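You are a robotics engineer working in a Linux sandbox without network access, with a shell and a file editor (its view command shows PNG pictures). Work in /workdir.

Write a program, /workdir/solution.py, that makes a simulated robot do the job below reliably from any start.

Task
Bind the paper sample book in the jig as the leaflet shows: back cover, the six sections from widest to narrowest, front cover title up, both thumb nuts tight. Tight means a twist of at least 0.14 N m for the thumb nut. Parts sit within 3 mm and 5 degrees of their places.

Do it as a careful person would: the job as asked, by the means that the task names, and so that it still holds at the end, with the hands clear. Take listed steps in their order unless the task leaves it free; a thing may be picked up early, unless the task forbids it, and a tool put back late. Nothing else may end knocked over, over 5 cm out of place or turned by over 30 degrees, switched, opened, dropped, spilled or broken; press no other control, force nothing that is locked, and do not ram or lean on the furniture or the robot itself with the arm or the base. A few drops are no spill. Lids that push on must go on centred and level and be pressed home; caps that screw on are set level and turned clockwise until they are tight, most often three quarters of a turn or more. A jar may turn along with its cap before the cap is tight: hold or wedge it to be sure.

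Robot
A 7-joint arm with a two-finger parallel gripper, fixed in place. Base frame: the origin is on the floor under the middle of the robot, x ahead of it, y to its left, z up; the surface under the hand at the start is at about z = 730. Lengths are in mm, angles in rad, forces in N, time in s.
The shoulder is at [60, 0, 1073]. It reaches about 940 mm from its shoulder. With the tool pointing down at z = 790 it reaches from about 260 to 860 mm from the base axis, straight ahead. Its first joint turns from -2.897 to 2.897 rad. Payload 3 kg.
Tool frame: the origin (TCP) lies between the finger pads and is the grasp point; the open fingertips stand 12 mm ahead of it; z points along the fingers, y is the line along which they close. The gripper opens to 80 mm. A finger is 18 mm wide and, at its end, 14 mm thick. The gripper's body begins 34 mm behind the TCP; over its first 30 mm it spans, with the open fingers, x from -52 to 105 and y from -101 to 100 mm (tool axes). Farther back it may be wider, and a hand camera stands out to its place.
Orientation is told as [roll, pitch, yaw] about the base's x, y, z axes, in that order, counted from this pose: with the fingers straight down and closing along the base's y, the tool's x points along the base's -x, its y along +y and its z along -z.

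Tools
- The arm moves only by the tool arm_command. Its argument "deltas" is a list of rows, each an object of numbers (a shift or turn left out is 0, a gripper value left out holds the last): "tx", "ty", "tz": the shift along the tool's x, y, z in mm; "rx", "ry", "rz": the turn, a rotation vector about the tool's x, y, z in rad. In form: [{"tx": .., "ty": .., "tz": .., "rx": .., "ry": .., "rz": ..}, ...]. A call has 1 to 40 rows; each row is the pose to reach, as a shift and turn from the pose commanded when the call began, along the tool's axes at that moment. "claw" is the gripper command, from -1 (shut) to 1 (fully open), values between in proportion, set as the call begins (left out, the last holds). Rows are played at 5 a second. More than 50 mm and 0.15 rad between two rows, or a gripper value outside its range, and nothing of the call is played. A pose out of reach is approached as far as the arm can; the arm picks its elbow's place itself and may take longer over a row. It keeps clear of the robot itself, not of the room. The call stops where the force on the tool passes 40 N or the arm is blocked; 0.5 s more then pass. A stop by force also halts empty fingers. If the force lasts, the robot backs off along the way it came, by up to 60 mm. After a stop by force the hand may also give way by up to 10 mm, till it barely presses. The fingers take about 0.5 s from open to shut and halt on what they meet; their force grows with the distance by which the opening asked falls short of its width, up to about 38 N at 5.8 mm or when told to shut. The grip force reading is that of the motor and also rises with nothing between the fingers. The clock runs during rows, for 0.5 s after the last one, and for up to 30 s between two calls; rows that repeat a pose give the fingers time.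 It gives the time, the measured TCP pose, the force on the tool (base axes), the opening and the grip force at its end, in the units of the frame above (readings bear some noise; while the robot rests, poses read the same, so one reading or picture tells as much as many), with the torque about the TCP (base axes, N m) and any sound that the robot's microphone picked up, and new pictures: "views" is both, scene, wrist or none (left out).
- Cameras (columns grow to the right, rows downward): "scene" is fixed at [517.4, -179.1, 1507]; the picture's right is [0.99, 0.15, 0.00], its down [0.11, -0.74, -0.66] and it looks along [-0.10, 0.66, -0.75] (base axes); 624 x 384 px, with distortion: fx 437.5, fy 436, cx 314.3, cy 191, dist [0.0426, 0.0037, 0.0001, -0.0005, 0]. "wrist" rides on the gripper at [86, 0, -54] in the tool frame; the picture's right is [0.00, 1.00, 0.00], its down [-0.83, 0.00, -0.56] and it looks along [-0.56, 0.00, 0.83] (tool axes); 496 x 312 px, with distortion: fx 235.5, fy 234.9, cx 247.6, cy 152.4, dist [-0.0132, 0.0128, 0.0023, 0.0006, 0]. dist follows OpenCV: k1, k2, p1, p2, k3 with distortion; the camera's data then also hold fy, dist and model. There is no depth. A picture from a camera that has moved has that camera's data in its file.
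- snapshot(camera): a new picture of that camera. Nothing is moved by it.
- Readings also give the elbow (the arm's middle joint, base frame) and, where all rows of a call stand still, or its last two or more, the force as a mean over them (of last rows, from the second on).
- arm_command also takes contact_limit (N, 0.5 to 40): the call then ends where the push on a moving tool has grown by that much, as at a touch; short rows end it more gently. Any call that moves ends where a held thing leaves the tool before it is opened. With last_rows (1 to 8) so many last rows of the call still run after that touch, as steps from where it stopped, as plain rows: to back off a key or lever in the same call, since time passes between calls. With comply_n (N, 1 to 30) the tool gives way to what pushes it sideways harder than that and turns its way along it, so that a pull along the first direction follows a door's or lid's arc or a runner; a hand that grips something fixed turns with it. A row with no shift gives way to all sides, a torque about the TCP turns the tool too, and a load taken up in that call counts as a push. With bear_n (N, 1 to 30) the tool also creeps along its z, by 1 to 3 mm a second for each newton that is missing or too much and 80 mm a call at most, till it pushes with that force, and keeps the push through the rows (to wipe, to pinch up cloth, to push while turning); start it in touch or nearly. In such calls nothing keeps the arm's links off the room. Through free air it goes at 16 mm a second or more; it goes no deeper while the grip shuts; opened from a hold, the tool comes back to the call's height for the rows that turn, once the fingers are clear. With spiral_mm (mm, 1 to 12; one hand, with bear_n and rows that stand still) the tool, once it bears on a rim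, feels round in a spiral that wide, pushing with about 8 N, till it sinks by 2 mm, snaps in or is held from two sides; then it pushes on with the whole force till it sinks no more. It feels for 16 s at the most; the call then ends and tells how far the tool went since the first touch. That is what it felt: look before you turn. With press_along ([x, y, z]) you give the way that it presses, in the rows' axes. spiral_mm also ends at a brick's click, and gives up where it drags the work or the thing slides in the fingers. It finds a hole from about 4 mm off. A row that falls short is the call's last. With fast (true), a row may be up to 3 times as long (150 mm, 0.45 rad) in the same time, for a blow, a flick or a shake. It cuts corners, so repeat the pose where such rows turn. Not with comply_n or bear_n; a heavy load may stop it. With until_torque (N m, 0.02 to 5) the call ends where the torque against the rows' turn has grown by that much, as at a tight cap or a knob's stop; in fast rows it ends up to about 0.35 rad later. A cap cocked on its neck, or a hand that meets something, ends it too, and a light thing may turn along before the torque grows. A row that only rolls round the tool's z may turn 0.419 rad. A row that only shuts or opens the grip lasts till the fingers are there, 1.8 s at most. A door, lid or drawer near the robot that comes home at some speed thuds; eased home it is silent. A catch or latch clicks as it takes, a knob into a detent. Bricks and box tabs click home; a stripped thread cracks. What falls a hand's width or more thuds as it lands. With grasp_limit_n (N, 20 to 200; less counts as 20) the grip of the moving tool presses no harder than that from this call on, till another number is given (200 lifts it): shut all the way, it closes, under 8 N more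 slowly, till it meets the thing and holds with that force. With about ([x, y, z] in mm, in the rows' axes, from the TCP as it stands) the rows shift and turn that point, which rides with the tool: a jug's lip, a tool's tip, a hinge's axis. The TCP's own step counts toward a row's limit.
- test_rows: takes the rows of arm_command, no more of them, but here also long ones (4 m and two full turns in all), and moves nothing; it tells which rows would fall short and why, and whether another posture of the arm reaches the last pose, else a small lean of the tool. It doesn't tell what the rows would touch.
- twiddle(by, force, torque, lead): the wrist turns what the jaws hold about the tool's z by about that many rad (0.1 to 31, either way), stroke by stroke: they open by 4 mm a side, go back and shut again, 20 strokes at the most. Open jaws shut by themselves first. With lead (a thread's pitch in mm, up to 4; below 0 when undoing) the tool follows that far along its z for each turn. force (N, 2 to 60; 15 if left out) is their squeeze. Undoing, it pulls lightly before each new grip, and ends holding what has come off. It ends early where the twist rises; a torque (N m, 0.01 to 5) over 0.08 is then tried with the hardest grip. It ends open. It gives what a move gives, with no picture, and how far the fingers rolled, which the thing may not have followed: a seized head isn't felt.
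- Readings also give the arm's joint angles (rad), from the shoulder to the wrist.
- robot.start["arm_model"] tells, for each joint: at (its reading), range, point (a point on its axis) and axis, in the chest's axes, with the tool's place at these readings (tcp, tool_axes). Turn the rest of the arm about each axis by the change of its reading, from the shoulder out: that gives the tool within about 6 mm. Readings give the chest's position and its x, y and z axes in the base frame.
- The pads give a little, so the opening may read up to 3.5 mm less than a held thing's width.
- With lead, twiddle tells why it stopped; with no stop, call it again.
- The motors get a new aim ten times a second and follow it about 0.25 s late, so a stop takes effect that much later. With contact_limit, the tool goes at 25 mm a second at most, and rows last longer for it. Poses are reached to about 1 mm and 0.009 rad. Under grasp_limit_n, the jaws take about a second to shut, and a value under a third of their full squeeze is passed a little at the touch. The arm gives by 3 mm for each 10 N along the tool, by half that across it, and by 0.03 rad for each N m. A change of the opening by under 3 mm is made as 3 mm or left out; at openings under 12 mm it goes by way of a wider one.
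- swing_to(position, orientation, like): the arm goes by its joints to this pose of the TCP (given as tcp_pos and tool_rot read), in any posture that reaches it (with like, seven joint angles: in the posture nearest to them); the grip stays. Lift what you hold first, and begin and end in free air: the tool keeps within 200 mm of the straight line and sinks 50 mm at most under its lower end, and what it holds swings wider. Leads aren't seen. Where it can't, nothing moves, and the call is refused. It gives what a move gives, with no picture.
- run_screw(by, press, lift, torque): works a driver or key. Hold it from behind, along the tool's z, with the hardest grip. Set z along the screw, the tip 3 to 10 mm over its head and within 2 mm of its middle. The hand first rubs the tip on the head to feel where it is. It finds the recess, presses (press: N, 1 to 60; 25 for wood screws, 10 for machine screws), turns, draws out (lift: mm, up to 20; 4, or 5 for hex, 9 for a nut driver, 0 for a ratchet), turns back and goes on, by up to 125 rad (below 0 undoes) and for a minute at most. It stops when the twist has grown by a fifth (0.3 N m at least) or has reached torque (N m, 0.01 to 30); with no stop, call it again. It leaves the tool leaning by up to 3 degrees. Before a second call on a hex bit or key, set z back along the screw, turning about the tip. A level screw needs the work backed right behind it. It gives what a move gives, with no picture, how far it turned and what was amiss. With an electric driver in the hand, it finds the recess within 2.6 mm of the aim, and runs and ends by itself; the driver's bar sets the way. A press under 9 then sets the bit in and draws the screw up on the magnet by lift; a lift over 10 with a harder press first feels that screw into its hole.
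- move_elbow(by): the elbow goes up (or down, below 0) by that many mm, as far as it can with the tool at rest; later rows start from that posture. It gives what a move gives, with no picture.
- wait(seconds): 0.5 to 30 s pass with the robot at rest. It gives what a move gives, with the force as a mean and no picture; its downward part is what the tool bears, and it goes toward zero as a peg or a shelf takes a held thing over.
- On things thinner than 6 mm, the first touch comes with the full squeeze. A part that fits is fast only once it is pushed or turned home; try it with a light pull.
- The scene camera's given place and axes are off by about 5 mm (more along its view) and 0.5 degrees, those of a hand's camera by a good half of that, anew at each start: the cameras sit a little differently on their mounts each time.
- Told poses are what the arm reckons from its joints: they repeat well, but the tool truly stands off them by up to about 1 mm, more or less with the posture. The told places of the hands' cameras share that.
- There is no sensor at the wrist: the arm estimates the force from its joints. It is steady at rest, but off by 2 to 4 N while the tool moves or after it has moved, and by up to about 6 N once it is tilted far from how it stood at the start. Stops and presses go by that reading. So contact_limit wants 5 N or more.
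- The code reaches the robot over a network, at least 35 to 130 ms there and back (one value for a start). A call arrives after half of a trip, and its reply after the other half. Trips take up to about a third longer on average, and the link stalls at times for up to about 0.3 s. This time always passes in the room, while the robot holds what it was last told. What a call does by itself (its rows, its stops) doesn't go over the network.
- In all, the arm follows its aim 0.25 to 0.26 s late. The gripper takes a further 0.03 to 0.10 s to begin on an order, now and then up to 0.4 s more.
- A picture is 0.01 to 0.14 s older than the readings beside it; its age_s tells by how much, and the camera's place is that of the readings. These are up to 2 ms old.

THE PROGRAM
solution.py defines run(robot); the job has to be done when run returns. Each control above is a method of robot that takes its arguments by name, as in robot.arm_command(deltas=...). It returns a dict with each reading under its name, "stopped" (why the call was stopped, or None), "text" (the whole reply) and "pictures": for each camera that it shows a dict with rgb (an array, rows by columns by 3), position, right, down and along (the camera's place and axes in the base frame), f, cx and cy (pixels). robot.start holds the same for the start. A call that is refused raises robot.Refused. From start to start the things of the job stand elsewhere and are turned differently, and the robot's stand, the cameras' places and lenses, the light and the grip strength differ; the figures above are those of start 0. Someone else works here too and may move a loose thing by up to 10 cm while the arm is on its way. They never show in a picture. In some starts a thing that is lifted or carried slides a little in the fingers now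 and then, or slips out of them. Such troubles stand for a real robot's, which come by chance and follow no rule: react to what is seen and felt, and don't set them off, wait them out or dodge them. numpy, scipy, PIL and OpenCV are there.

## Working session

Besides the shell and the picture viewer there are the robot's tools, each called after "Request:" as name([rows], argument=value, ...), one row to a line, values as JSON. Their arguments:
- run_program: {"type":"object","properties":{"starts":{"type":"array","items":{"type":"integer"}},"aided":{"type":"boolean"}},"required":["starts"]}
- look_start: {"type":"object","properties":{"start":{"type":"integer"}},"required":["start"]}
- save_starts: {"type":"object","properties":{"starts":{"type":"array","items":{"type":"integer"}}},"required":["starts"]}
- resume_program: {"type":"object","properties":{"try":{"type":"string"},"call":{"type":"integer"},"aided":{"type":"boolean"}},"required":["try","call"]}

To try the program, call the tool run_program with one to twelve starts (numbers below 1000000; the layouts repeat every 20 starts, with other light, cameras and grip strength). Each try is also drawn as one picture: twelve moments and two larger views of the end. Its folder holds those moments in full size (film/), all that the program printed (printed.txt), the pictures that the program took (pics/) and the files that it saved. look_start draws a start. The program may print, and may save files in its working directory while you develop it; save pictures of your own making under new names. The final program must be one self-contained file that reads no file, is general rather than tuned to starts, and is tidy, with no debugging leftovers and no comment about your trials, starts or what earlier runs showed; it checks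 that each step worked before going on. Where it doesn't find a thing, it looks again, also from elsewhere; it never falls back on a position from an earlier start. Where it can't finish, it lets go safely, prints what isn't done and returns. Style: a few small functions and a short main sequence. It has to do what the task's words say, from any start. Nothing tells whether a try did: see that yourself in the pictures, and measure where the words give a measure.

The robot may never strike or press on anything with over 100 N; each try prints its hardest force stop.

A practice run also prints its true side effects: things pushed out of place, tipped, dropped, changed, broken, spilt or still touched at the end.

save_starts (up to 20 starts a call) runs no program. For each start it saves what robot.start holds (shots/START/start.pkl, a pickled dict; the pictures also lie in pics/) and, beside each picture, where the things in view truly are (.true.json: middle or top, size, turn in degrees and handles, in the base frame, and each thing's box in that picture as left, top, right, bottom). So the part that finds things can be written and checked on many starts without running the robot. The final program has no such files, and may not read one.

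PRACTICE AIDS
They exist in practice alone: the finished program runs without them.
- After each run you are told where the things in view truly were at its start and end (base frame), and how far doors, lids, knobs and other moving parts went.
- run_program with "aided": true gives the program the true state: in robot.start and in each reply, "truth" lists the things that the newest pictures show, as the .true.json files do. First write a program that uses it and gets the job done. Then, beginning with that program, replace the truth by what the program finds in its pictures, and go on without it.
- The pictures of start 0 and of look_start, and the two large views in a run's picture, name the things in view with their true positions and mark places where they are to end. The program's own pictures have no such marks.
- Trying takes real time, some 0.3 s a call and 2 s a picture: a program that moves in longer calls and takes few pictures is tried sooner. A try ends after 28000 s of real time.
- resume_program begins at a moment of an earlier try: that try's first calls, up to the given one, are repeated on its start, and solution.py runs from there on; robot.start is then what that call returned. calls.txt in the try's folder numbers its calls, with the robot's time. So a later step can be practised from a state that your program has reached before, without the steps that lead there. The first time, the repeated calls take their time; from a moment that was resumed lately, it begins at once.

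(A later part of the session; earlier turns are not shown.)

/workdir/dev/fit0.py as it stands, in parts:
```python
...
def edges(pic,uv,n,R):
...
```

Request:
run_program(starts=[0,6], aided=true)

```text
start 0: the program ran to its end; ended at 51 s after 51 calls; force stops 0; side effects: none; picture: runs/004_start0/film.png
truly, at the start (base frame, mm): binding jig middle [402.0, 504.0, 739.0], turned 128.0 degrees; back cover middle [134.0, 593.0, 775.0], turned -45.0 degrees; blue paper section middle [597.0, 322.0, 752.0], turned -39.0 degrees; green paper section middle [300.0, 759.0, 752.0], turned -45.0 degrees; yellow paper section middle [194.0, 653.0, 752.0], turned -45.0 degrees; orange paper section middle [505.0, 209.0, 752.0], turned -39.0 degrees; pink paper section middle [648.0, 384.0, 752.0], turned -39.0 degrees; red paper section middle [246.0, 706.0, 752.0], turned -45.0 degrees; front cover middle [549.0, 263.0, 751.0], turned -39.0 degrees; thumb nut middle [270.0, 593.0, 745.0], turned -45.0 degrees; thumb nut middle [489.0, 341.0, 745.0], turned -39.0 degrees; left paper board middle [230.0, 661.0, 739.0], turned -45.0 degrees
truly, at the end (base frame, mm): binding jig middle [402.0, 504.0, 739.0], turned 128.0 degrees; back cover middle [134.0, 593.0, 775.0], turned -45.0 degrees; blue paper section middle [597.0, 322.0, 752.0], turned -39.0 degrees; yellow paper section middle [194.0, 653.0, 752.0], turned -45.0 degrees; orange paper section middle [505.0, 209.0, 752.0], turned -39.0 degrees; pink paper section middle [648.0, 384.0, 752.0], turned -39.0 degrees; front cover middle [549.0, 263.0, 751.0], turned -39.0 degrees; thumb nut middle [270.0, 593.0, 745.0], turned -45.0 degrees; thumb nut middle [489.0, 341.0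, 745.0], turned -39.0 degrees; left paper board middle [230.0, 661.0, 739.0], turned -45.0 degrees; sample book leaflet middle [532.0, 739.0, 863.0], turned -47.0 degrees; right paper board middle [560.0, 309.0, 739.0], turned -39.0 degrees
01.6, 503.7, 800.6], 'tool_rot': [0.0, 0.002, 2.234], 'force': [-1.5, 1.7, 0.0], 'wrist_torque': [-0.18, -0.16, -0.04], 'gripper_width': 79.9, 'grip_force': 0.1, 'joint angles': [0.939, 0.597, 0.035, 1.981, -0.04, 0.565, -1.232], 'elbow': [203.0, 199.9, 1287.8], "joints allow a turn about the tool's z of": [3.84, -2.967], 'chest position': [-0.1, 0.0, 1072.8], 'chest axes': [[1.0, 0.0, 0.0], [0.0, 1.0, 0.0], [0.0, 0.0, 1.0]], 'truth': [{'name': 'binding jig', 'centre': [402.0, 504.0, 739.0], 'size': [170.0, 94.0, 19.0], 'yaw': 128.0, 'tilt': 0, 'foot_top_z': [730.0, 749.0]}, {'name': 'back cover', 'centre': [134.0, 593.0, 775.0], 'size': [134.0, 58.0, 53.0], 'yaw': -45.0, 'tilt': 0, 'foot_top_z': [749.0, 802.0]}, {'name': 'blue paper section', 'centre': [597.0, 322.0, 752.0], 'size': [130.0, 56.0, 6.0], 'yaw': -39.0, 'tilt': 0, 'foot_top_z': [749.0, 755.0]}, {'name': 'green paper section', 'centre': [300.0, 759.0, 752.0], 'size': [130.0, 52.0, 6.0], 'yaw': -45.0, 'tilt': 0, 'foot_top_z': [749.0, 755.0]}, {'name': 'yellow paper section', 'centre': [194.0, 653.0, 752.0], 'size': [130.0, 48.0, 6.0], 'yaw': -45.0, 'tilt': 0, 'foot_top_z': [749.0, 755.0]}, {'name': 'orange paper section', 'centre': [505.0, 209.0, 752.0], 'size': [130.0, 44.0, 6.0], 'yaw': -39.0, 'tilt': 0, 'foot_top_z': [749.0, 755.0]}, {'name': 'pink paper section', 'centre': [648.0, 384.0, 752.0], 'size': [130.0, 40.0, 6.0], 'yaw': -39.0, 'tilt': 0, 'foot_top_z': [749.0, 755.0]}, {'name': 'red paper section', 'centre': [246.0, 706.0, 752.0], 'size': [130.0, 36.0, 6.0],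 'yaw': -45.0, 'tilt': 0, 'foot_top_z': [749.0, 755.0]}, {'name': 'front cover', 'centre': [549.0, 263.0, 751.0], 'size': [134.0, 32.0, 4.0], 'yaw': -39.0, 'tilt': 0, 'foot_top_z': [749.0, 753.0]}, {'name': 'thumb nut', 'centre': [270.0, 593.0, 745.0], 'size': [20.0, 19.0, 13.0], 'yaw': -45.0, 'tilt': 0, 'foot_top_z': [739.0, 752.0]}, {'name': 'thumb nut', 'centre': [489.0, 341.0, 745.0], 'size': [20.0, 19.0, 13.0], 'yaw': -39.0, 'tilt': 0, 'foot_top_z': [739.0, 752.0]}, {'name': 'left paper board', 'centre': [230.0, 661.0, 739.0], 'size': [190.0, 300.0, 19.0], 'yaw': -45.0, 'tilt': 0, 'foot_top_z': [730.0, 749.0]}, {'name': 'sample book leaflet', 'centre': [532.0, 739.0, 863.0], 'size': [420.0, 193.0, 265.0], 'yaw': -47.0, 'tilt': 0, 'foot_top_z': [730.0, 995.0]}, {'name': 'right paper board', 'centre': [560.0, 309.0, 739.0], 'size': [190.0, 300.0, 19.0], 'yaw': -39.0, 'tilt': 0, 'foot_top_z': [730.0, 749.0]}], 'pictures': {}}

start 6: the program ran to its end; ended at 46 s after 51 calls; force stops 0; side effects: none; picture: runs/004_start6/film.png
truly, at the start (base frame, mm): binding jig middle [570.0, 105.0, 739.0], turned 36.0 degrees; back cover middle [453.0, 392.0, 775.0], turned -92.0 degrees; blue paper section middle [599.0, -156.0, 752.0], turned -103.0 degrees; green paper section middle [687.0, 382.0, 752.0], turned -92.0 degrees; yellow paper section middle [538.0, 388.0, 752.0], turned -92.0 degrees; orange paper section middle [457.0, -124.0, 752.0], turned -103.0 degrees; pink paper section middle [677.0, -174.0, 752.0], turned -103.0 degrees; red paper section middle [612.0, 385.0, 752.0], turned -92.0 degrees; front cover middle [525.0, -139.0, 751.0], turned -103.0 degrees; thumb nut middle [544.0, 292.0, 745.0], turned -92.0 degrees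; thumb nut middle [567.0, -50.0, 745.0], turned -103.0 degrees; right paper board middle [570.0, -129.0, 739.0], turned -103.0 degrees
truly, at the end (base frame, mm): binding jig middle [570.0, 105.0, 739.0], turned 36.0 degrees; back cover middle [453.0, 392.0, 775.0], turned -92.0 degrees; blue paper section middle [599.0, -156.0, 752.0], turned -103.0 degrees; green paper section middle [687.0, 382.0, 752.0], turned -92.0 degrees; yellow paper section middle [538.0, 388.0, 752.0], turned -92.0 degrees; orange paper section middle [457.0, -124.0, 752.0], turned -103.0 degrees; pink paper section middle [677.0, -174.0, 752.0], turned -103.0 degrees; red paper section middle [612.0, 385.0, 752.0], turned -92.0 degrees; front cover middle [525.0, -139.0, 751.0], turned -103.0 degrees; thumb nut middle [544.0, 292.0, 745.0], turned -92.0 degrees; thumb nut middle [567.0, -50.0, 745.0], turned -103.0 degrees; right paper board middle [570.0, -129.0, 739.0], turned -103.0 degrees; left paper board middle [568.0, 367.0, 739.0], turned -92.0 degrees; sample book leaflet middle [863.0, 139.0, 863.0], turned -89.0 degrees
, 801.0], 'tool_rot': [-0.002, 0.004, -2.706], 'force': [0.0, -2.3, 0.6], 'wrist_torque': [0.26, -0.21, 0.08], 'gripper_width': 80.1, 'grip_force': 0.0, 'joint angles': [1.539, 1.428, -1.368, 2.192, 1.574, 1.323, 2.065], 'elbow': [151.0, 311.7, 1102.0], "joints allow a turn about the tool's z of": [0.0, -5.585], 'chest position': [0.2, -0.1, 1073.0], 'chest axes': [[1.0, 0.0, 0.0], [0.0, 1.0, 0.0], [0.0, 0.0, 1.0]], 'truth': [{'name': 'binding jig', 'centre': [570.0, 105.0, 739.0], 'size': [170.0, 94.0, 19.0], 'yaw': 36.0, 'tilt': 0, 'foot_top_z': [730.0, 749.0]}, {'name': 'back cover', 'centre': [453.0, 392.0, 775.0], 'size': [134.0, 58.0, 53.0], 'yaw': -92.0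, 'tilt': 0, 'foot_top_z': [749.0, 802.0]}, {'name': 'blue paper section', 'centre': [599.0, -156.0, 752.0], 'size': [130.0, 56.0, 6.0], 'yaw': -103.0, 'tilt': 0, 'foot_top_z': [749.0, 755.0]}, {'name': 'green paper section', 'centre': [687.0, 382.0, 752.0], 'size': [130.0, 52.0, 6.0], 'yaw': -92.0, 'tilt': 0, 'foot_top_z': [749.0, 755.0]}, {'name': 'yellow paper section', 'centre': [538.0, 388.0, 752.0], 'size': [130.0, 48.0, 6.0], 'yaw': -92.0, 'tilt': 0, 'foot_top_z': [749.0, 755.0]}, {'name': 'orange paper section', 'centre': [457.0, -124.0, 752.0], 'size': [130.0, 44.0, 6.0], 'yaw': -103.0, 'tilt': 0, 'foot_top_z': [749.0, 755.0]}, {'name': 'pink paper section', 'centre': [677.0, -174.0, 752.0], 'size': [130.0, 40.0, 6.0], 'yaw': -103.0, 'tilt': 0, 'foot_top_z': [749.0, 755.0]}, {'name': 'red paper section', 'centre': [612.0, 385.0, 752.0], 'size': [130.0, 36.0, 6.0], 'yaw': -92.0, 'tilt': 0, 'foot_top_z': [749.0, 755.0]}, {'name': 'front cover', 'centre': [525.0, -139.0, 751.0], 'size': [134.0, 32.0, 4.0], 'yaw': -103.0, 'tilt': 0, 'foot_top_z': [749.0, 753.0]}, {'name': 'thumb nut', 'centre': [544.0, 292.0, 745.0], 'size': [20.0, 19.0, 13.0], 'yaw': -92.0, 'tilt': 0, 'foot_top_z': [739.0, 752.0]}, {'name': 'thumb nut', 'centre': [567.0, -50.0, 745.0], 'size': [20.0, 19.0, 13.0], 'yaw': -103.0, 'tilt': 0, 'foot_top_z': [739.0, 752.0]}, {'name': 'right paper board', 'centre': [570.0, -129.0, 739.0], 'size': [190.0, 300.0, 19.0], 'yaw': -103.0, 'tilt': 0, 'foot_top_z': [730.0, 749.0]}, {'name': 'left paper board', 'centre': [568.0, 367.0, 739.0], 'size': [190.0, 300.0, 19.0], 'yaw': -92.0, 'tilt': 0, 'foot_top_z': [730.0, 749.0]}, {'name': 'sample book leaflet', 'centre': [863.0, 139.0, 863.0], 'size': [420.0, 193.0, 265.0], 'yaw': -89.0, 'tilt': 0, 'foot_top_z': [730.0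, 995.0]}], 'pictures': {}}
```

```bash
cd /workdir; cut -c1-160 runs/004_start0/printed.txt; cut -c1-160 runs/004_start6/printed.txt | head -24
```

```text
first [-0.03  0.46 -0.2  -2.81  0.35 -2.02]
 wait [ 0.07  0.26 -0.2  -2.81  0.35 -2.02]
   again [-0.33 -0.24 -0.4   6.4  -0.08 -2.03] [-0.7, -0.4, 0.1]
   again [ 0.07  0.06 -0.1  -2.81  0.35 -2.02] [-0.6, -0.8, -0.5]
   again [-0.03 -0.34 -0.1  -2.81  0.35 -2.02] [-0.7, -0.5, -0.3]
first [0.46 0.62 0.5  5.16 1.53 8.97]
 wait [0.46 0.42 0.7  4.38 0.9  6.97]
   again [-0.44  0.22 -0.4  -5.   -0.09 -2.03] [-0.8, -0.8, 0.7]
   again [ 0.56 -0.68 -0.3   5.17  1.5  -0.03] [-0.5, -0.7, 0.3]
   again [-0.14  0.12  0.7  -0.7  -5.61 -4.01] [0.8, -1.8, -0.4]
first [ 0.18  0.37 -0.4   0.34  2.81  1.77]
 wait [ 0.18  0.47 -0.3   1.57  1.24  5.77]
   again [ 0.18  0.47 -0.2   0.79  0.61 -3.23] [-1.2, 0.0, 0.8]
   again [-1.02 -0.43 -0.1   2.37  1.84 -3.23] [-1.4, 0.8, 0.5]
   again [ 0.58  0.07  0.   -7.81  0.23  4.79] [-2.5, 0.5, -0.9]
first [-0.36  0.17 -0.1   2.73 -6.75 -1.64]
 wait [-0.16  0.27  0.    2.73 -6.75 -0.64]
   again [ 0.04  0.27  0.    0.96  2.02 -0.63] [0.3, 0.4, 0.6]
   again [ 0.34 -0.83  0.    1.58  1.23 -0.63] [-0.5, 1.0, 0.3]
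   again [-0.16  0.17  0.    0.96  2.02 -0.63] [0.0, 0.6, 0.0]
steps
(0.3, 0, 0) [0.19 0.4  0.  ] [-1.58 -1.23 -0.02] [-1.2, -0.1, -0.3]
(0.3, 0, 0) [0.19 0.4  0.  ] [-1.58 -1.23 -0.02] [-1.2, 0.0, -0.4]
(0.3, 0, 0) [0.19 0.4  0.  ] [-1.58 -1.23 -0.02] [-1.2, 0.0, -0.4]
(0.3, 0, 0) [1.26 0.99 0.1 ] [-1.58 -1.23 -0.02] [-1.1, 0.5, -0.5]
(-0.3, 0, 0) [1.18 0.92 0.1 ] [-1.58 -1.23 -0.02] [-1.1, 0.5, -0.5]
(-0.3, 0, 0) [ 0.41  0.45 -0.2 ] [-1.58 -1.23 -0.02] [-1.1, 0.0, -0.6]
(-0.3, 0, 0) [ 0.93  0.6  -0.3 ] [-1.58 -1.23 -0.02] [-1.3, 0.4, -0.8]
(-0.3, 0, 0) [ 0.93  0.6  -0.3 ] [-1.58 -1.23 -0.02] [-1.3, 0.4, -0.8]
(0, 0.3, 0) [ 0.31  0.75 -0.3 ] [-1.57 -1.23  1.98] [-0.7, -1.3, -0.8]
(0, 0.3, 0) [ 0.38  0.81 -0.3 ] [-1.58 -1.23 -0.02] [-0.9, -1.2, -0.8]
(0, 0.3, 0) [-0.35  1.75 -0.2 ] [-1.57 -1.23  1.98] [0.1, -1.0, -0.6]
(0, 0.3, 0) [-0.23  1.6  -0.2 ] [-1.58 -1.23 -0.02] [0.1, -1.0, -0.6]
(0, -0.3, 0) [-0.29  1.67 -0.2 ] [-1.58 -1.23 -0.02] [0.0, -1.0, -0.6]
(0, -0.3, 0) [-0.29  1.67 -0.2 ] [-1.58 -1.23 -0.02] [0.0, -1.0, -0.6]
(0, -0.3, 0) [ 0.13  0.48 -0.4 ] [-1.58 -1.23 -0.02] [-0.5, -0.8, -0.8]
(0, -0.3, 0) [ 0.15  0.62 -0.3 ] [-1.58 -1.23 -0.02] [-0.4, -0.8, -0.8]
(0, 0, 5) [0.35 0.53 4.6 ] [-1.58 -1.23 -0.02] [-2.4, -0.8, 0.6]
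(0, 0, 5) [0.37 0.67 9.9 ] [-1.58 -1.23 -0.02] [0.3, 0.0, -1.5]
(0, 0, 5) [ 0.29  0.61 14.6 ] [-1.58 -1.23 -0.02] [0.2, 1.2, -1.0]
(0, 0, 5) [ 0.13  0.48 19.3 ] [-1.58 -1.23 -0.02] [1.6, 0.1, 0.4]
(0, 0, -5) [ 0.11  0.34 15.1 ] [-1.58 -1.23 -0.02] [1.2, 0.3, -1.1]
(0, 0, -5) [0.35 0.53 9.4 ] [-1.58 -1.23 -0.02] [0.3, 0.9, -1.2]
contact-limited
(0, 0, 10) [ 0.33  0.39 19.4 ] [-1.58 -1.23 -0.02] [-0.7, 0.4, 1.9] 49.8 None
(0, 0, 10) [-0.01  0.5  29.4 ] [-1.58 -1.23 -0.02] [-1.5, 1.7, 0.0] 50.8 None
{'stopped': None, 'text': "time: 50.8\ntcp_pos: [401.6, 503.7, 800.6]\ntool_rot: [0.0, 0.002, 2.234]\nforce: [-1.5, 1.7, 0.0]\nwrist_torque: [-0.18, -0.16, -0.0
first [-0.37  0.47  0.9   1.76 -2.43 -0.32]
 wait [-0.27  0.37  0.8   1.76 -2.43 -0.32]
   again [-0.07  0.47 -0.1   1.76 -2.43 -1.32] [0.8, -0.6, 1.6]
   again [ 0.23 -0.43 -0.3  -2.93  4.05 -2.32] [0.2, -1.1, 1.2]
   again [-0.47  0.57 -0.1   0.75 -4.41  8.68] [0.2, -1.5, 0.8]
first [ 0.11 -0.18  0.3  -2.35  3.24 -2.32]
 wait [ 0.11 -0.18  0.6  -2.35  3.24 -2.32]
   again [ 0.11 -0.48 -0.3   1.9  -6.03 -1.32] [-0.9, 0.1, -0.6]
   again [-0.19  0.62 -0.3  -3.38  1.25  0.68] [-0.8, -0.5, 0.0]
   again [ 0.31 -0.58  0.7   4.94  8.52 -2.34] [-0.5, -0.8, -0.9]
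first [ 0.09  0.46 -0.2  -2.88 -4.55 -3.52]
 wait [ 0.09  0.56 -0.2  -2.87 -4.56  0.48]
   again [-0.81 -0.14 -0.2   4.41  0.73  0.47] [-0.3, -0.5, 0.7]
   again [ 0.39  0.16  0.1  -2.87 -4.56  0.48] [-0.3, -0.6, 0.5]
   again [ 0.29  0.16  0.    3.6   0.14 -0.53] [-0.7, -1.2, 0.3]
first [  17.73  -23.57    1.1     1.02   -4.74 1380.07]
 wait [  17.53  -23.97    0.8     1.01   -4.74 1378.07]
   again [  17.53  -23.97    0.8     1.01   -4.74 1378.07] [-1.0, -2.4, 0.2]
   again [  17.53  -23.87    0.8     1.01   -4.74 1378.07] [-0.9, -2.2, 0.2]
   again [  17.53  -23.97    0.8     1.01   -4.74 1378.07] [-1.0, -2.3, 0.3]
steps
(0.3, 0, 0) [-0.18  0.24 -0.8 ] [  -3.6    -5.57 2950.86] [-0.2, -2.1, 0.5]
(0.3, 0, 0) [-0.74 -1.03 -0.5 ] [  -1.05   -4.06 2948.87] [-0.3, -2.0, 0.8]
(0.3, 0, 0) [-0.96 -1.07 -0.8 ] [  -3.6    -5.56 2948.86] [-0.2, -1.5, 0.3]
```

```bash
cd /workdir/dev; cat > vis.py <<'EOF'
from dataclasses import dataclass, field

import cv2
import numpy as np
from scipy.ndimage import gaussian_filter1d
from scipy.spatial.transform import Rotation

TABLE = 730.0
BOARD_TOP = TABLE + 9
RAIL_TOP = TABLE + 19
JIG_TOP = TABLE + 15
POST_TIP = 53.0
POST_X = 40.0
SPINE_TO_HOLE = 9.0

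# hue, half its range, least and most saturation, least and most brightness
COLOURS = {
    "blue": (203, 15, 0.33, 2, 0.18, 2),
    "green": (110, 32, 0.33, 2, 0.1, 2),
    "yellow": (53, 13, 0.52, 2, 0.15, 2),
    "orange": (27, 14, 0.58, 2, 0.2, 2),
    "pink": (342, 27, 0.13, 0.58, 0.25, 2),
    "red": (3, 12, 0.56, 2, 0.15, 2),
    "navy": (230, 35, 0.08, 2, -1, 0.6),
    "brass": (40, 18, 0.56, 2, 0.12, 2),
}


def pose(x=0.0, y=0.0, z=0.0, yaw=0.0):
    c, s = np.cos(yaw), np.sin(yaw)
    return np.array([[c, -s, 0, x], [s, c, 0, y], [0, 0, 1, z], [0, 0, 0, 1.0]])


def nudge(step):
    """The motion given by a shift and a rotation vector."""
    motion = pose(*step[:3])
    motion[:3, :3] = cv2.Rodrigues(np.array(step[3:], float))[0]
    return motion


def carry(frame, points):
    return points @ frame[:3, :3].T + frame[:3, 3]


def heading(frame):
    return np.arctan2(-frame[0, 1], frame[1, 1])


def box(x0, x1, y0, y1, z0, z1):
    return np.array([(x, y, z) for x in (x0, x1) for y in (y0, y1) for z in (z0, z1)], float)


def lathe(x, y, *rings):
    a = np.linspace(0, 2 * np.pi, 24, endpoint=False)
    return np.vstack([np.c_[x + r * np.cos(a), y + r * np.sin(a), np.full(24, z)] for r, z in rings])


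@dataclass
class Feature:
    """Convex solids whose joint outline shows in pictures; a hole has the colour on its outside."""
    solids: list
    colour: str
    hole: bool = False
    weight: float = 1.0


@dataclass
class Part:
    name: str
    colour: str
    length: float
    width: float
    height: float
    features: list = field(default_factory=list)


def plate(name, colour, length, width, height):
    body = Feature([box(-length / 2, length / 2, -width / 2, width / 2, 0, height)], colour)
    holes = [lathe(x, width / 2 - SPINE_TO_HOLE, (3.65, height)) for x in (-POST_X, POST_X)]
    return Part(name, colour, length, width, height, [body, Feature(holes, colour, True, 2)])


def posts(y, z0, z1):
    return Feature([lathe(x, y, (3, z0), (3, z1 - 1.2), (2, z1)) for x in (-POST_X, POST_X)], "brass")


BACK = plate("back cover", "navy", 134, 58, 4)
BACK.features[1] = posts(20, 8, POST_TIP)
FRONT = plate("front cover", "navy", 134, 32, 4)
FRONT.features.append(Feature([box(-28.5, 28.5, -11.4, 11.4, 4, 4)], "navy", True))
SECTIONS = [plate(f"{colour} section", colour, 130, 56 - 4 * i, 6)
            for i, colour in enumerate(("blue", "green", "yellow", "orange", "pink", "red"))]
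NUT = Part("thumb nut", "brass", 20, 20, 13, [
    Feature([lathe(0, 0, (9.8, 0), (9.8, 13))], "brass"), Feature([lathe(0, 0, (3.2, 13))], "brass", True)])
JIG = Part("jig", "dark", 170, 94, 4, [Feature(
    [bar * (sx, sy, 1) for sx in (1, -1) for sy in (1, -1)
     for bar in (box(35.15, 74.2, 29.6, 36.25, 0, 4), box(67.55, 74.2, 12.15, 36.25, 0, 4))], "dark")])


def ramp(value, soft):
    return np.clip(0.5 + value / soft, 0, 1)


class View:
    """A picture with its camera's frame; `hidden` lists solids that block the sight."""

    def __init__(self, picture, mount=np.eye(4), hidden=()):
        self.rgb = picture["rgb"].astype(np.float32)
        self.told = pose(*picture["position"])
        self.told[:3, :3] = np.array([picture[k] for k in ("right", "down", "along")]).T
        self.frame = self.told @ mount
        self.focal = np.array([picture["f"], picture.get("fy", picture["f"])])
        self.centre = np.array([picture["cx"], picture["cy"]])
        self.dist = picture.get("dist", np.zeros(5))
        self.free = np.zeros(self.rgb.shape[:2], np.float32)
        self.free[3:-3, 3:-3] = 1
        for solid in hidden:
            cv2.fillConvexPoly(self.free, cv2.convexHull(self.project(solid).astype(np.int32)), 0)
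        self.maps = {}

    def project(self, points, frame=None):
        frame = self.frame if frame is None else frame
        local = (points - frame[:3, 3]) @ frame[:3, :3]
        x, y = np.moveaxis(np.clip(local[..., :2] / np.maximum(local[..., 2:], 1), -3, 3), -1, 0)
        k1, k2, p1, p2, k3 = self.dist
        r2 = np.minimum(x * x + y * y, 2)
        gain = 1 + r2 * (k1 + r2 * (k2 + r2 * k3))
        bent = np.stack([x * gain + 2 * p1 * x * y + p2 * (r2 + 2 * x * x),
                         y * gain + 2 * p2 * x * y + p1 * (r2 + 2 * y * y)], -1)
        return bent * self.focal + self.centre

    def likeness(self, colour):
        """How well each pixel matches a colour, from 0 to 1."""
        if colour not in self.maps:
            smooth = cv2.GaussianBlur(self.rgb, (0, 0), 1.0 if colour == "navy" else 0.5)
            hue, sat, val = cv2.split(cv2.cvtColor(smooth / 255, cv2.COLOR_RGB2HSV))
            if colour == "dark":
                like = ramp(0.6 - val / (cv2.dilate(val, np.ones((15, 15))) + 0.02), 0.4)
            else:
                middle, span, s0, s1, v0, v1 = COLOURS[colour]
                like = (ramp(span - abs((hue - middle + 180) % 360 - 180), 8) * ramp(sat - s0, 0.16)
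                        * ramp(s1 - sat, 0.16) * ramp(val - v0, 0.1) * ramp(v1 - val, 0.1))
            self.maps[colour] = like
        return self.maps[colour]


def sample(image, pixels, how=cv2.INTER_LINEAR):
    pixels = pixels.astype(np.float32)
    return cv2.remap(image, pixels[..., 0], pixels[..., 1], how)


def template(part, yaw, cell):
    """Weights that reward the part's colour on its top face and punish it round about."""
    reach = int((np.hypot(part.length, part.width) / 2 + 10) / cell)
    u, v = np.meshgrid(*[np.arange(-reach, reach + 1) * cell] * 2)
    x, y = abs(u * np.cos(yaw) + v * np.sin(yaw)), abs(v * np.cos(yaw) - u * np.sin(yaw))
    beyond = np.maximum(x - part.length / 2, y - part.width / 2)
    if part is NUT:
        beyond = np.hypot(x, y) - part.width / 2
    inside, around = beyond < 0, (beyond > 2) & (beyond < 10)
    if part is FRONT:
        label = (x < 28) & (y < 11)
        inside, around = inside & ~label, around | label
    if part is JIG:
        inside = (x > 35) & (x < 74) & (y > 12) & (y < 36.5) & ((x > 67.5) | (y > 29.5))
        around = (beyond < -3) & ~inside
    return (inside / inside.sum() - around / around.sum()).astype(np.float32)


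def candidates(view, part, middle, reach, z, count=3):
    """The best matches of a part lying flat at height z, within `reach` of `middle`: (score, pose)."""
    cell = 1.5 if part is NUT else 2.5
    steps = np.arange(-reach - part.length / 2 - 12, reach + part.length / 2 + 12, cell)
    x, y = np.meshgrid(middle[0] + steps, middle[1] + steps)
    pixels = view.project(np.dstack([x, y, np.full_like(x, z + part.height)]))
    like = sample(view.likeness(part.colour) * view.free, pixels)
    yaws = [0.0] if part is NUT else np.linspace(0, np.pi, 45, endpoint=False)
    scores = np.array([cv2.filter2D(like, -1, template(part, yaw, cell), borderType=cv2.BORDER_CONSTANT)
                       for yaw in yaws])
    best = np.where(np.hypot(x - middle[0], y - middle[1]) <= reach, scores.max(0), -1)
    found = []
    for _ in range(count):
        i = np.unravel_index(best.argmax(), best.shape)
        found.append((best[i], pose(x[i], y[i], z, yaws[scores[:, i[0], i[1]].argmax()])))
        best[np.hypot(x - x[i], y - y[i]) < part.width / 2 + 5] = -1
    return found
EOF
cat > t1.py <<'EOF'
from vis import *
import pickle,json,time
np.set_printoptions(precision=2,suppress=True,linewidth=200)
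for s in range(20):
    d=pickle.load(open(f'../shots/{s}/start.pkl','rb'))
    T=json.load(open(f'../shots/{s}/pics/000_scene.true.json'))['things']
    v=View(d['pictures']['scene']); out=[]
    t0=time.time()
    for part in [JIG,BACK]+SECTIONS+[FRONT,NUT]:
        key={'jig':'binding'}.get(part.name,part.name.split()[0])
        ts=[t for t in T if t['name'].startswith(key)]
        f=v.frame; mid=f[:3,3]+f[:3,2]*(750-f[2,3])/f[2,2]
        c=candidates(v,part,mid,600,{'jig':JIG_TOP,'thumb nut':BOARD_TOP}.get(part.name,RAIL_TOP),3 if part is not NUT else 10)
        e=[min(np.hypot(*(p[:2,3]-t['centre'][:2])) for t in ts) for _,p in c]
        if part is NUT: out.append('nut '+' '.join(f'{sc:.2f}{"*" if x<25 else ""}' for (sc,_),x in zip(c,e)))
        else: out.append(f"{key[:3]} {c[0][0]:.2f}/{c[1][0]:.2f} e{e[0]:.0f}{'!!!' if e[0]>25 else ''}")
    print(s,' | '.join(out),f'{time.time()-t0:.1f}s')
EOF
python3 t1.py
```

```text
0 bin 0.83/0.42 e4 | bac 0.72/0.46 e6 | blu 0.98/0.59 e0 | gre 0.87/0.59 e6 | yel 0.83/0.59 e6 | ora 0.87/0.60 e0 | pin 0.96/0.67 e1 | red 0.89/0.69 e5 | fro 0.60/0.41 e2 | nut 0.92* 0.69* 0.68 0.61 0.59 0.59 0.56 0.54 0.54 0.49 4.6s
1 bin 0.75/0.41 e18 | bac 0.78/0.50 e16 | blu 0.97/0.60 e19 | gre 0.90/0.64 e20 | yel 0.79/0.55 e18 | ora 0.88/0.62 e15 | pin 0.91/0.65 e18 | red 0.92/0.71 e19 | fro 0.64/0.44 e17 | nut 0.93* 0.81* 0.67 0.64 0.57 0.55 0.54 0.54 0.52 0.50 4.4s
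2 bin 0.79/0.48 e17 | bac 0.90/0.56 e13 | blu 0.91/0.61 e25 | gre 0.95/0.61 e17 | yel 0.92/0.60 e15 | ora 0.35/0.26 e32!!! | pin 0.68/0.51 e29!!! | red 0.95/0.69 e15 | fro 0.65/0.44 e19 | nut 0.78 0.66* 0.58 0.56 0.55 0.53 0.51 0.49* 0.45 0.43 4.3s
3 bin 0.78/0.44 e3 | bac 0.70/0.47 e5 | blu 0.95/0.57 e3 | gre 0.92/0.59 e2 | yel 0.87/0.59 e4 | ora 0.74/0.50 e3 | pin 0.97/0.66 e2 | red 0.90/0.67 e0 | fro 0.42/0.38 e3 | nut 0.76* 0.68 0.67 0.56 0.54* 0.54 0.48 0.45 0.45 0.44 4.2s
4 bin 0.84/0.44 e13 | bac 0.81/0.51 e11 | blu 0.95/0.60 e16 | gre 0.94/0.59 e12 | yel 0.92/0.60 e12 | ora 0.56/0.43 e15 | pin 0.87/0.66 e16 | red 0.93/0.70 e10 | fro 0.40/0.38 e496!!! | nut 0.78* 0.72* 0.69 0.67 0.46 0.45 0.44 0.44 0.42 0.42 4.1s
5 bin 0.84/0.49 e3 | bac 0.85/0.53 e3 | blu 0.92/0.59 e5 | gre 0.97/0.61 e0 | yel 0.93/0.61 e2 | ora 0.27/0.19 e33!!! | pin 0.91/0.69 e2 | red 0.97/0.71 e2 | fro 0.61/0.42 e3 | nut 0.76* 0.69 0.69 0.58 0.56 0.55 0.52 0.51 0.47 0.47* 4.1s
6 bin 0.80/0.41 e7 | bac 0.83/0.52 e5 | blu 0.93/0.58 e6 | gre 0.96/0.61 e7 | yel 0.86/0.56 e6 | ora 0.72/0.56 e4 | pin 0.78/0.57 e7 | red 0.94/0.68 e7 | fro 0.43/0.40 e7 | nut 0.81* 0.79* 0.67 0.66 0.55 0.53 0.49 0.45 0.45 0.44 4.0s
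7 bin 0.80/0.45 e4 | bac 0.71/0.49 e6 | blu 0.96/0.60 e3 | gre 0.86/0.58 e3 | yel 0.77/0.50 e4 | ora 0.75/0.52 e4 | pin 0.92/0.63 e3 | red 0.87/0.65 e2 | fro 0.56/0.38 e7 | nut 0.81* 0.65 0.65 0.63* 0.55 0.51 0.51 0.47 0.47 0.46 4.0s
8 bin 0.75/0.41 e24 | bac 0.77/0.49 e18 | blu 0.89/0.57 e29!!! | gre 0.97/0.62 e20 | yel 0.86/0.58 e19 | ora 0.34/0.26 e23 | pin 0.87/0.67 e30!!! | red 0.96/0.71 e20 | fro 0.40/0.38 e542!!! | nut 0.73* 0.71 0.70 0.65 0.65 0.53 0.50 0.48 0.45 0.45 4.0s
9 bin 0.87/0.49 e9 | bac 0.92/0.58 e8 | blu 0.93/0.60 e8 | gre 0.90/0.57 e10 | yel 0.76/0.47 e8 | ora 0.83/0.59 e14 | pin 0.92/0.67 e9 | red 0.93/0.65 e8 | fro 0.63/0.43 e11 | nut 0.79* 0.78* 0.65 0.59 0.55 0.55 0.51 0.47 0.46 0.46 4.0s
10 bin 0.81/0.42 e16 | bac 0.74/0.48 e16 | blu 0.92/0.57 e17 | gre 0.98/0.61 e16 | yel 0.93/0.61 e17 | ora 0.68/0.50 e15 | pin 0.94/0.70 e17 | red 0.96/0.71 e14 | fro 0.40/0.36 e497!!! | nut 0.70 0.68 0.64* 0.52 0.51 0.49 0.46 0.44 0.44 0.42 3.9s
11 bin 0.84/0.48 e8 | bac 0.90/0.57 e5 | blu 0.87/0.57 e10 | gre 0.91/0.60 e9 | yel 0.79/0.54 e7 | ora 0.63/0.48 e5 | pin 0.71/0.55 e13 | red 0.93/0.69 e6 | fro 0.57/0.44 e12 | nut 0.84* 0.79* 0.58 0.57 0.49 0.48 0.47 0.45 0.44 0.43 3.9s
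12 bin 0.85/0.46 e11 | bac 0.86/0.71 e9 | blu 0.95/0.59 e11 | gre 0.94/0.60 e9 | yel 0.89/0.57 e10 | ora 0.56/0.42 e9 | pin 0.85/0.64 e13 | red 0.93/0.68 e9 | fro 0.42/0.37 e482!!! | nut 0.83* 0.57 0.57 0.46 0.46 0.46 0.45 0.45 0.45 0.45 3.8s
13 bin 0.83/0.49 e5 | bac 0.88/0.56 e4 | blu 0.92/0.59 e9 | gre 0.95/0.57 e2 | yel 0.89/0.56 e4 | ora 0.50/0.35 e16 | pin 0.89/0.66 e10 | red 0.93/0.66 e3 | fro 0.58/0.42 e9 | nut 0.80* 0.70* 0.62 0.59 0.56 0.56 0.55 0.55 0.54 0.51 3.8s
14 bin 0.74/0.46 e11 | bac 0.82/0.51 e7 | blu 0.94/0.58 e18 | gre 0.97/0.62 e8 | yel 0.95/0.61 e5 | ora 0.80/0.54 e23 | pin 0.85/0.60 e19 | red 0.97/0.70 e7 | fro 0.54/0.42 e14 | nut 0.79* 0.69 0.68 0.55* 0.51 0.49 0.48 0.43 0.42 0.42 3.8s
15 bin 0.87/0.47 e9 | bac 0.84/0.54 e9 | blu 0.94/0.58 e11 | gre 0.96/0.60 e9 | yel 0.93/0.62 e9 | ora 0.72/0.56 e13 | pin 0.90/0.70 e9 | red 0.94/0.69 e9 | fro 0.48/0.41 e11 | nut 0.72* 0.67* 0.65 0.64 0.56 0.50 0.49 0.47 0.47 0.46 3.9s
16 bin 0.79/0.39 e7 | bac 0.87/0.55 e13 | blu 0.97/0.59 e7 | gre 0.91/0.62 e11 | yel 0.82/0.56 e8 | ora 0.90/0.61 e7 | pin 0.97/0.68 e9 | red 0.93/0.71 e8 | fro 0.75/0.43 e7 | nut 0.90* 0.64 0.63 0.61 0.59 0.59* 0.55 0.55 0.54 0.50 4.0s
17 bin 0.79/0.49 e11 | bac 0.83/0.52 e12 | blu 0.91/0.57 e15 | gre 0.93/0.60 e11 | yel 0.90/0.59 e12 | ora 0.50/0.40 e19 | pin 0.64/0.46 e11 | red 0.89/0.67 e13 | fro 0.46/0.40 e11 | nut 0.70* 0.56 0.55 0.46 0.46* 0.45 0.43 0.40 0.40* 0.39 4.0s
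18 bin 0.89/0.50 e3 | bac 0.90/0.55 e0 | blu 0.89/0.60 e5 | gre 0.91/0.60 e2 | yel 0.88/0.60 e3 | ora 0.72/0.53 e4 | pin 0.76/0.59 e3 | red 0.92/0.69 e2 | fro 0.62/0.43 e6 | nut 0.80* 0.76* 0.62 0.58 0.55 0.53 0.53 0.51 0.51 0.48 4.2s
19 bin 0.84/0.44 e3 | bac 0.80/0.51 e1 | blu 0.93/0.57 e5 | gre 0.96/0.59 e2 | yel 0.91/0.60 e1 | ora 0.48/0.42 e11 | pin 0.85/0.60 e7 | red 0.94/0.69 e2 | fro 0.39/0.38 e6 | nut 0.87* 0.80* 0.57 0.57 0.57 0.52 0.45 0.44 0.43 0.40 4.1s
```

```bash
cd /workdir/dev; cat >> vis.py <<'EOF'


def outline(view, part, where):
    """Points on the visible outline (part's frame), their normals in the picture and their features."""
    points, normals, owners = [], [], []
    for index, feature in enumerate(part.features):
        corners = [view.project(carry(where, solid)).astype(np.float32) for solid in feature.solids]
        hulls = [cv2.convexHull(c, returnPoints=False)[:, 0] for c in corners]
        filled = np.zeros_like(view.free)
        for pixels, hull in zip(corners, hulls):
            cv2.fillConvexPoly(filled, np.round(pixels[hull] * 16).astype(np.int32), 1, shift=4)
        for solid, pixels, hull in zip(feature.solids, corners, hulls):
            for a, b in zip(hull, np.roll(hull, -1)):
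                run = pixels[b] - pixels[a]
                size = max(float(np.hypot(*run)), 1e-3)
                count = max(1, int(size / 3.5))
                along = (np.arange(count)[:, None] + 0.5) / count
                on_edge = solid[a] + along * (solid[b] - solid[a])
                normal = np.array([run[1], -run[0]]) / size
                spots = view.project(carry(where, on_edge))[None]
                seen = (sample(view.free, spots) > 0.99) & (sample(filled, spots + 2.5 * normal) < 0.5)
                points += list(on_edge[seen[0]])
                normals += [-normal if feature.hole else normal] * seen.sum()
                owners += [index] * seen.sum()
    return np.reshape(points, (-1, 3)), np.reshape(normals, (-1, 2)), np.array(owners, int)


def edge_profiles(view, part, pixels, normals, owners, offsets):
    """Along each normal: the size of the colour step, and how much it looks like the part's edge."""
    spots = pixels[:, None] + offsets[:, None] * normals[:, None]
    sideways = (normals[:, ::-1] * (1, -1))[:, None]
    colours = np.mean([sample(view.rgb, spots + k * sideways, cv2.INTER_CUBIC) for k in (-0.8, 0, 0.8)], 0)
    step = np.linalg.norm(gaussian_filter1d(colours, 2.5, axis=1, order=1), axis=2) * 4
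    trust = step / (step + 2 + 0.04 * colours.max(2))
    for index, feature in enumerate(part.features):
        own = owners == index
        if own.any():
            inner = sample(view.likeness(feature.colour), spots[own] - 2 * normals[own, None])
            outer = sample(view.likeness(feature.colour), spots[own] + 2 * normals[own, None])
            trust[own] *= (0.3 + 0.7 * inner) * (1 - 0.4 * outer)
    return step, trust


class Evidence:
    """What one view shows along the outline of a part at a supposed pose."""

    def __init__(self, view, part, where, reach):
        points, normals, self.owners = outline(view, part, where)
        self.pixels = view.project(carry(where, points))
        self.normals = normals
        self.offsets = np.arange(-reach - 2, reach + 2.01, 0.25)
        self.weights = np.array([feature.weight for feature in part.features])[self.owners]
        tiny = [nudge(step) for step in np.diag([0.1] * 3 + [0.001] * 3)]
        moved = [view.project(carry(where @ t, points)) for t in tiny]
        moved += [view.project(carry(where, points), view.frame @ t) for t in tiny]
        self.slopes = ((np.array(moved) - self.pixels) * normals).sum(2).T / np.tile([0.1] * 3 + [0.001] * 3, 2)
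        self.step = self.trust = np.zeros((0, len(self.offsets)))
        if len(points):
            self.step, self.trust = edge_profiles(view, part, self.pixels, normals, self.owners, self.offsets)
        self.trust[:, 1:-1] *= (self.step[:, 1:-1] >= self.step[:, :-2]) & (self.step[:, 1:-1] > self.step[:, 2:])
        self.trust[:, abs(self.offsets) > reach] = 0

    def agreement(self, trials, blur):
        """For each trial motion of the part, the edge strength that its outline would lie on."""
        field_ = gaussian_filter1d(self.trust, 4 * blur, axis=1) * 10 * blur
        cells = np.clip((trials @ self.slopes[:, :6].T - self.offsets[0]) * 4 + 0.5, 0, len(self.offsets) - 1)
        return field_[np.arange(len(field_)), cells.astype(int)] @ self.weights

    def nearest(self, spread):
        """The offset of the most likely edge on each normal, and the trust in it."""
        i = np.clip((self.trust * np.exp(-0.5 * (self.offsets / spread) ** 2)).argmax(1), 1, len(self.offsets) - 2)
        rows = np.arange(len(i))
        a, b, c = (self.step[rows, i + k] for k in (-1, 0, 1))
        fine = np.clip(0.5 * (a - c) / np.minimum(a - 2 * b + c, -1e-6), -0.5, 0.5)
        return self.offsets[i] + 0.25 * fine, self.trust[rows, i]


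def coarse_fit(part, where, views, slack):
    """Tries many poses within the slack and returns the one whose outline lies best on edges."""
    evidence = [Evidence(view, part, where, 16) for view in views]
    noise = np.random.default_rng(0).normal(size=(2500, 6)) * slack
    noise[0] = 0
    best = np.zeros(6)
    for spread, blur in ((1, 1.6), (0.4, 1.0), (0.15, 0.7)):
        trials = best + spread * noise
        merit = sum(e.agreement(trials, blur) for e in evidence)
        best = trials[(merit - 1.5 * ((trials / slack) ** 2).sum(1)).argmax()]
    return best


def fit(part, guess, views, slack, mount_slack=None):
    """Fits a part's outline to the views. Returns its pose and the share of each feature that agrees.

    `slack` is how far the guess may be off along and about its own axes. With `mount_slack`
    the camera's seat on the hand is fitted too, and the views are corrected.
    """
    slack = np.array(slack, float)
    spare = len(part.features)
    prior = 1 / np.r_[slack, [1e-6] * 6 if mount_slack is None else mount_slack, [0.3] * spare] ** 2
    state = np.r_[coarse_fit(part, guess, views, slack), np.zeros(6 + spare)]
    seats = [view.frame for view in views]
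    for spread in (2.0, 1.3, 1.0, 0.8) if mount_slack is None else (8, 6, 4, 3, 2, 1.3, 1.0, 0.8):
        evidence = [Evidence(view, part, guess @ nudge(state[:6]), np.ceil(2 * spread)) for view in views]
        owners = np.concatenate([e.owners for e in evidence])
        offsets, trust = np.concatenate([e.nearest(spread) for e in evidence], 1)
        slopes = np.c_[np.vstack([e.slopes for e in evidence]), np.eye(spare)[owners]]
        weights = trust * np.concatenate([e.weights for e in evidence])
        change, misses = np.zeros_like(state), offsets - state[12:][owners]
        for _ in range(6):
            w = 2 * weights / (1 + ((misses - slopes @ change) / (0.5 * spread)) ** 2)
            change = np.linalg.solve(slopes.T * w @ slopes + np.diag(prior), slopes.T @ (w * misses) - prior * state)
        state += change
        for view, seat in zip(views, seats):
            view.frame = seat @ nudge(state[6:12])
    agrees = (abs(misses - slopes @ change) < 0.8) & (trust > 0.2)
    support = [agrees[owners == i].sum() / max((owners == i).sum(), 12) for i in range(spare)]
    return guess @ nudge(state[:6]), np.array(support)
EOF
cat > dbg.py <<'EOF'
import cv2, numpy as np, json, os
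def load(run,n,cam='wrist'):
    b=f'/workdir/runs/{run}/pics/{n:03d}_{cam}'
    d=json.load(open(b+'.json')); d={k:(np.array(v) if isinstance(v,list) else v) for k,v in d.items()}
    d['rgb']=cv2.imread(b+'.png')[:,:,::-1].copy(); return d
def overlay(M,view,items,sc=2,text='',gamma=0.8):
    im=cv2.resize((255*(view.rgb[:,:,::-1]/255)**gamma).astype(np.uint8),None,fx=sc,fy=sc,interpolation=cv2.INTER_CUBIC)
    for part,where in items:
        e=M.Evidence(view,part,where,2)
        if not len(e.pixels): continue
        d,t=e.nearest(0.8)
        for p,o in zip(e.pixels,(abs(d)<0.8)&(t>0.2)):
            cv2.circle(im,tuple(np.round(((p+.5)*sc-.5)*16).astype(int)),14,(0,255,0) if o else (255,0,255),-1,cv2.LINE_AA,4)
    cv2.putText(im,text,(5,18),0,0.55,(255,255,255),3);cv2.putText(im,text,(5,18),0,0.55,(0,0,0),1)
    return im
def tile(ims,out,cols=2):
    ims=list(ims)
    H=max(i.shape[0] for i in ims);W=max(i.shape[1] for i in ims)
    ims=[cv2.copyMakeBorder(i,0,H-i.shape[0],0,W-i.shape[1],0) for i in ims]
    while len(ims)%cols: ims.append(np.zeros_like(ims[0]))
    cv2.imwrite(out,np.vstack([np.hstack(ims[i:i+cols]) for i in range(0,len(ims),cols)]))
def p6(T):
    from scipy.spatial.transform import Rotation as Ro
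    r,p,y=Ro.from_matrix(T[:3,:3]).as_euler('xyz',degrees=True)
    return f'[{T[0,3]:.2f} {T[1,3]:.2f} {T[2,3]:.2f} r{r:.2f} p{p:.2f} y{y:.2f}]'
EOF
cat > t2.py <<'EOF'
from vis import *
import vis,pickle,time
from dbg import *
np.set_printoptions(precision=2,suppress=True,linewidth=200)
for run,g in (('004_start0',pose(402,504,JIG_TOP,np.radians(128))),('004_start6',pose(570,105,JIG_TOP,np.radians(36)))):
    L=pickle.load(open(f'../runs/{run}/log.pkl','rb'))
    for idx in ([0,1,2,3],[0,1,2],[1,2,3],[0,2,3]):
        vs=[View(L[i][1]['pictures']['wrist']) for i in idx]
        t0=time.time()
        w,s=fit(JIG,g,vs,[3,3,.3,.002,.002,.03],[4,4,4,.006,.006,.006])
        m=np.linalg.inv(vs[0].told)@vs[0].frame
        print(idx,p6(w),s,'mount',p6(m),time.time()-t0)
        if len(idx)==4:
            for v in vs: 
                w2,s=fit(JIG,w,[v],[3,3,1,.002,.002,.03]); print('    ',p6(w2),s)
m=None
L=pickle.load(open(f'../runs/004_start0/log.pkl','rb'))
vs=[View(l[1]['pictures']['wrist']) for l in L]
w,s=fit(JIG,pose(402,504,JIG_TOP,np.radians(128)),vs,[3,3,.3,.002,.002,.03],[4,4,4,.006,.006,.006]); m=np.linalg.inv(vs[0].told)@vs[0].frame
L=pickle.load(open('../runs/003_start0/log.pkl','rb'))
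P=[l[1]['pictures']['wrist'] for l in L]; ims=[]
for part,g,vs in [(SECTIONS[2],(194,653,749,-45),[4,5,7,8]),(FRONT,(549,263,749,-39),[10,11]),(BACK,(134,593,749,-45),[4,5,6,7]),(NUT,(489,341,739,0),[0,9,10])]:
    for i in vs:
        v=View(P[i],m); c=candidates(v,part,g[:2],100,g[2],1)[0]
        res=[fit(part,c[1]@pose(yaw=a),[v],[2.5,2.5,1,.003,.003,.03 if part is not NUT else 1e-4]) for a in (0,np.pi)]
        w,s=max(res,key=lambda r:r[1].sum())
        print(part.name,i,round(c[0],2),p6(w),s,[r[1] for r in res])
        if i in (6,11,8,9,10,4) and (part,i) not in ((SECTIONS[2],4),(NUT,10)): ims.append(overlay(vis,v,[(part,w)]))
tile(ims,'../v/a.png')
EOF
python3 t2.py
```

```text
[0, 1, 2, 3] [401.13 504.70 745.02 r0.06 p0.03 y127.72] [0.99] mount [-0.06 0.16 4.32 r-0.08 p0.01 y0.22] 0.4010121822357178
     [401.13 504.68 744.91 r0.06 p0.05 y127.66] [0.99]
     [401.03 504.86 744.94 r0.06 p0.00 y127.70] [0.98]
     [401.13 504.67 745.01 r0.06 p0.03 y127.73] [1.]
     [401.17 504.72 745.13 r0.10 p0.05 y127.75] [0.99]
[0, 1, 2] [401.03 504.64 745.02 r0.01 p-0.03 y127.89] [0.99] mount [-0.26 -0.09 4.17 r-0.16 p0.14 y0.10] 0.2883107662200928
[1, 2, 3] [401.12 504.71 745.02 r0.06 p0.04 y127.69] [0.99] mount [0.01 0.23 4.34 r-0.05 p-0.02 y0.26] 0.29291772842407227
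[0, 2, 3] [401.15 504.67 745.02 r0.06 p0.04 y127.89] [1.] mount [-0.17 0.21 4.37 r-0.07 p0.09 y0.09] 0.25997138023376465
[0, 1, 2, 3] [570.98 106.11 745.02 r0.05 p0.01 y35.91] [1.] mount [0.41 -1.68 -0.88 r0.14 p-0.08 y0.11] 0.3559720516204834
     [571.04 106.07 744.86 r0.07 p0.03 y35.89] [1.]
     [570.97 106.12 745.03 r0.09 p0.01 y35.91] [0.99]
     [570.98 106.07 745.04 r0.05 p-0.07 y35.94] [1.]
     [570.97 106.16 744.95 r0.03 p0.06 y35.91] [1.]
[0, 1, 2] [571.01 106.05 745.01 r0.05 p-0.02 y35.70] [1.] mount [0.70 -1.78 -0.87 r0.09 p-0.23 y0.27] 0.2578601837158203
[1, 2, 3] [570.96 106.12 745.01 r0.05 p0.02 y35.91] [0.99] mount [0.55 -1.66 -0.87 r0.15 p-0.13 y0.08] 0.27880859375
[0, 2, 3] [571.01 106.05 745.00 r0.01 p0.04 y36.03] [1.] mount [0.83 -1.73 -0.87 r0.11 p-0.17 y-0.07] 0.2749805450439453
yellow section 4 0.94 [193.15 654.37 748.49 r0.01 p0.01 y-45.43] [0.85 1.  ] [array([0.88, 0.  ]), array([0.85, 1.  ])]
yellow section 5 0.92 [193.06 654.29 748.51 r-0.02 p0.03 y-45.40] [0.83 1.  ] [array([0.86, 0.  ]), array([0.83, 1.  ])]
yellow section 7 0.89 [192.81 654.23 748.91 r-0.01 p0.07 y-45.30] [0.91 1.  ] [array([0.92, 0.  ]), array([0.91, 1.  ])]
yellow section 8 0.86 [192.58 654.23 748.92 r-0.06 p0.11 y-45.34] [0.99 1.  ] [array([0.99, 0.04]), array([0.99, 1.  ])]
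front cover 10 0.82 [546.97 264.94 748.58 r-0.01 p0.05 y-39.74] [0.97 0.73 1.  ] [array([0.97, 0.17, 1.  ]), array([0.97, 0.73, 1.  ])]
front cover 11 0.83 [547.58 264.36 749.00 r-0.02 p0.09 y-39.71] [0.96 1.   0.72] [array([0.98, 0.23, 1.  ]), array([0.96, 1.  , 0.72])]
back cover 4 0.84 [132.72 594.09 748.85 r-0.02 p-0.05 y-45.35] [0.92 0.76] [array([0.93, 0.01]), array([0.92, 0.76])]
back cover 5 0.84 [132.62 594.12 748.83 r-0.02 p0.06 y-45.32] [0.89 0.82] [array([0.9 , 0.04]), array([0.89, 0.82])]
back cover 6 0.81 [132.73 594.23 749.08 r-0.03 p0.09 y-45.34] [0.93 0.69] [array([0.84, 0.01]), array([0.93, 0.69])]
back cover 7 0.72 [132.40 594.30 749.17 r-0.00 p0.03 y-45.32] [0.86 0.62] [array([0.78, 0.04]), array([0.86, 0.62])]
thumb nut 0 0.86 [486.56 341.71 739.65 r0.01 p0.00 y0.00] [0.79 1.  ] [array([0.79, 1.  ]), array([0.17, 0.46])]
thumb nut 9 0.85 [487.11 342.39 738.99 r0.01 p0.00 y-0.00] [0.65 1.  ] [array([0.65, 1.  ]), array([0.65, 1.  ])]
thumb nut 10 0.69 [487.47 343.15 739.43 r-0.01 p-0.00 y-0.00] [0.78 1.  ] [array([0.78, 1.  ]), array([0.78, 1.  ])]
```

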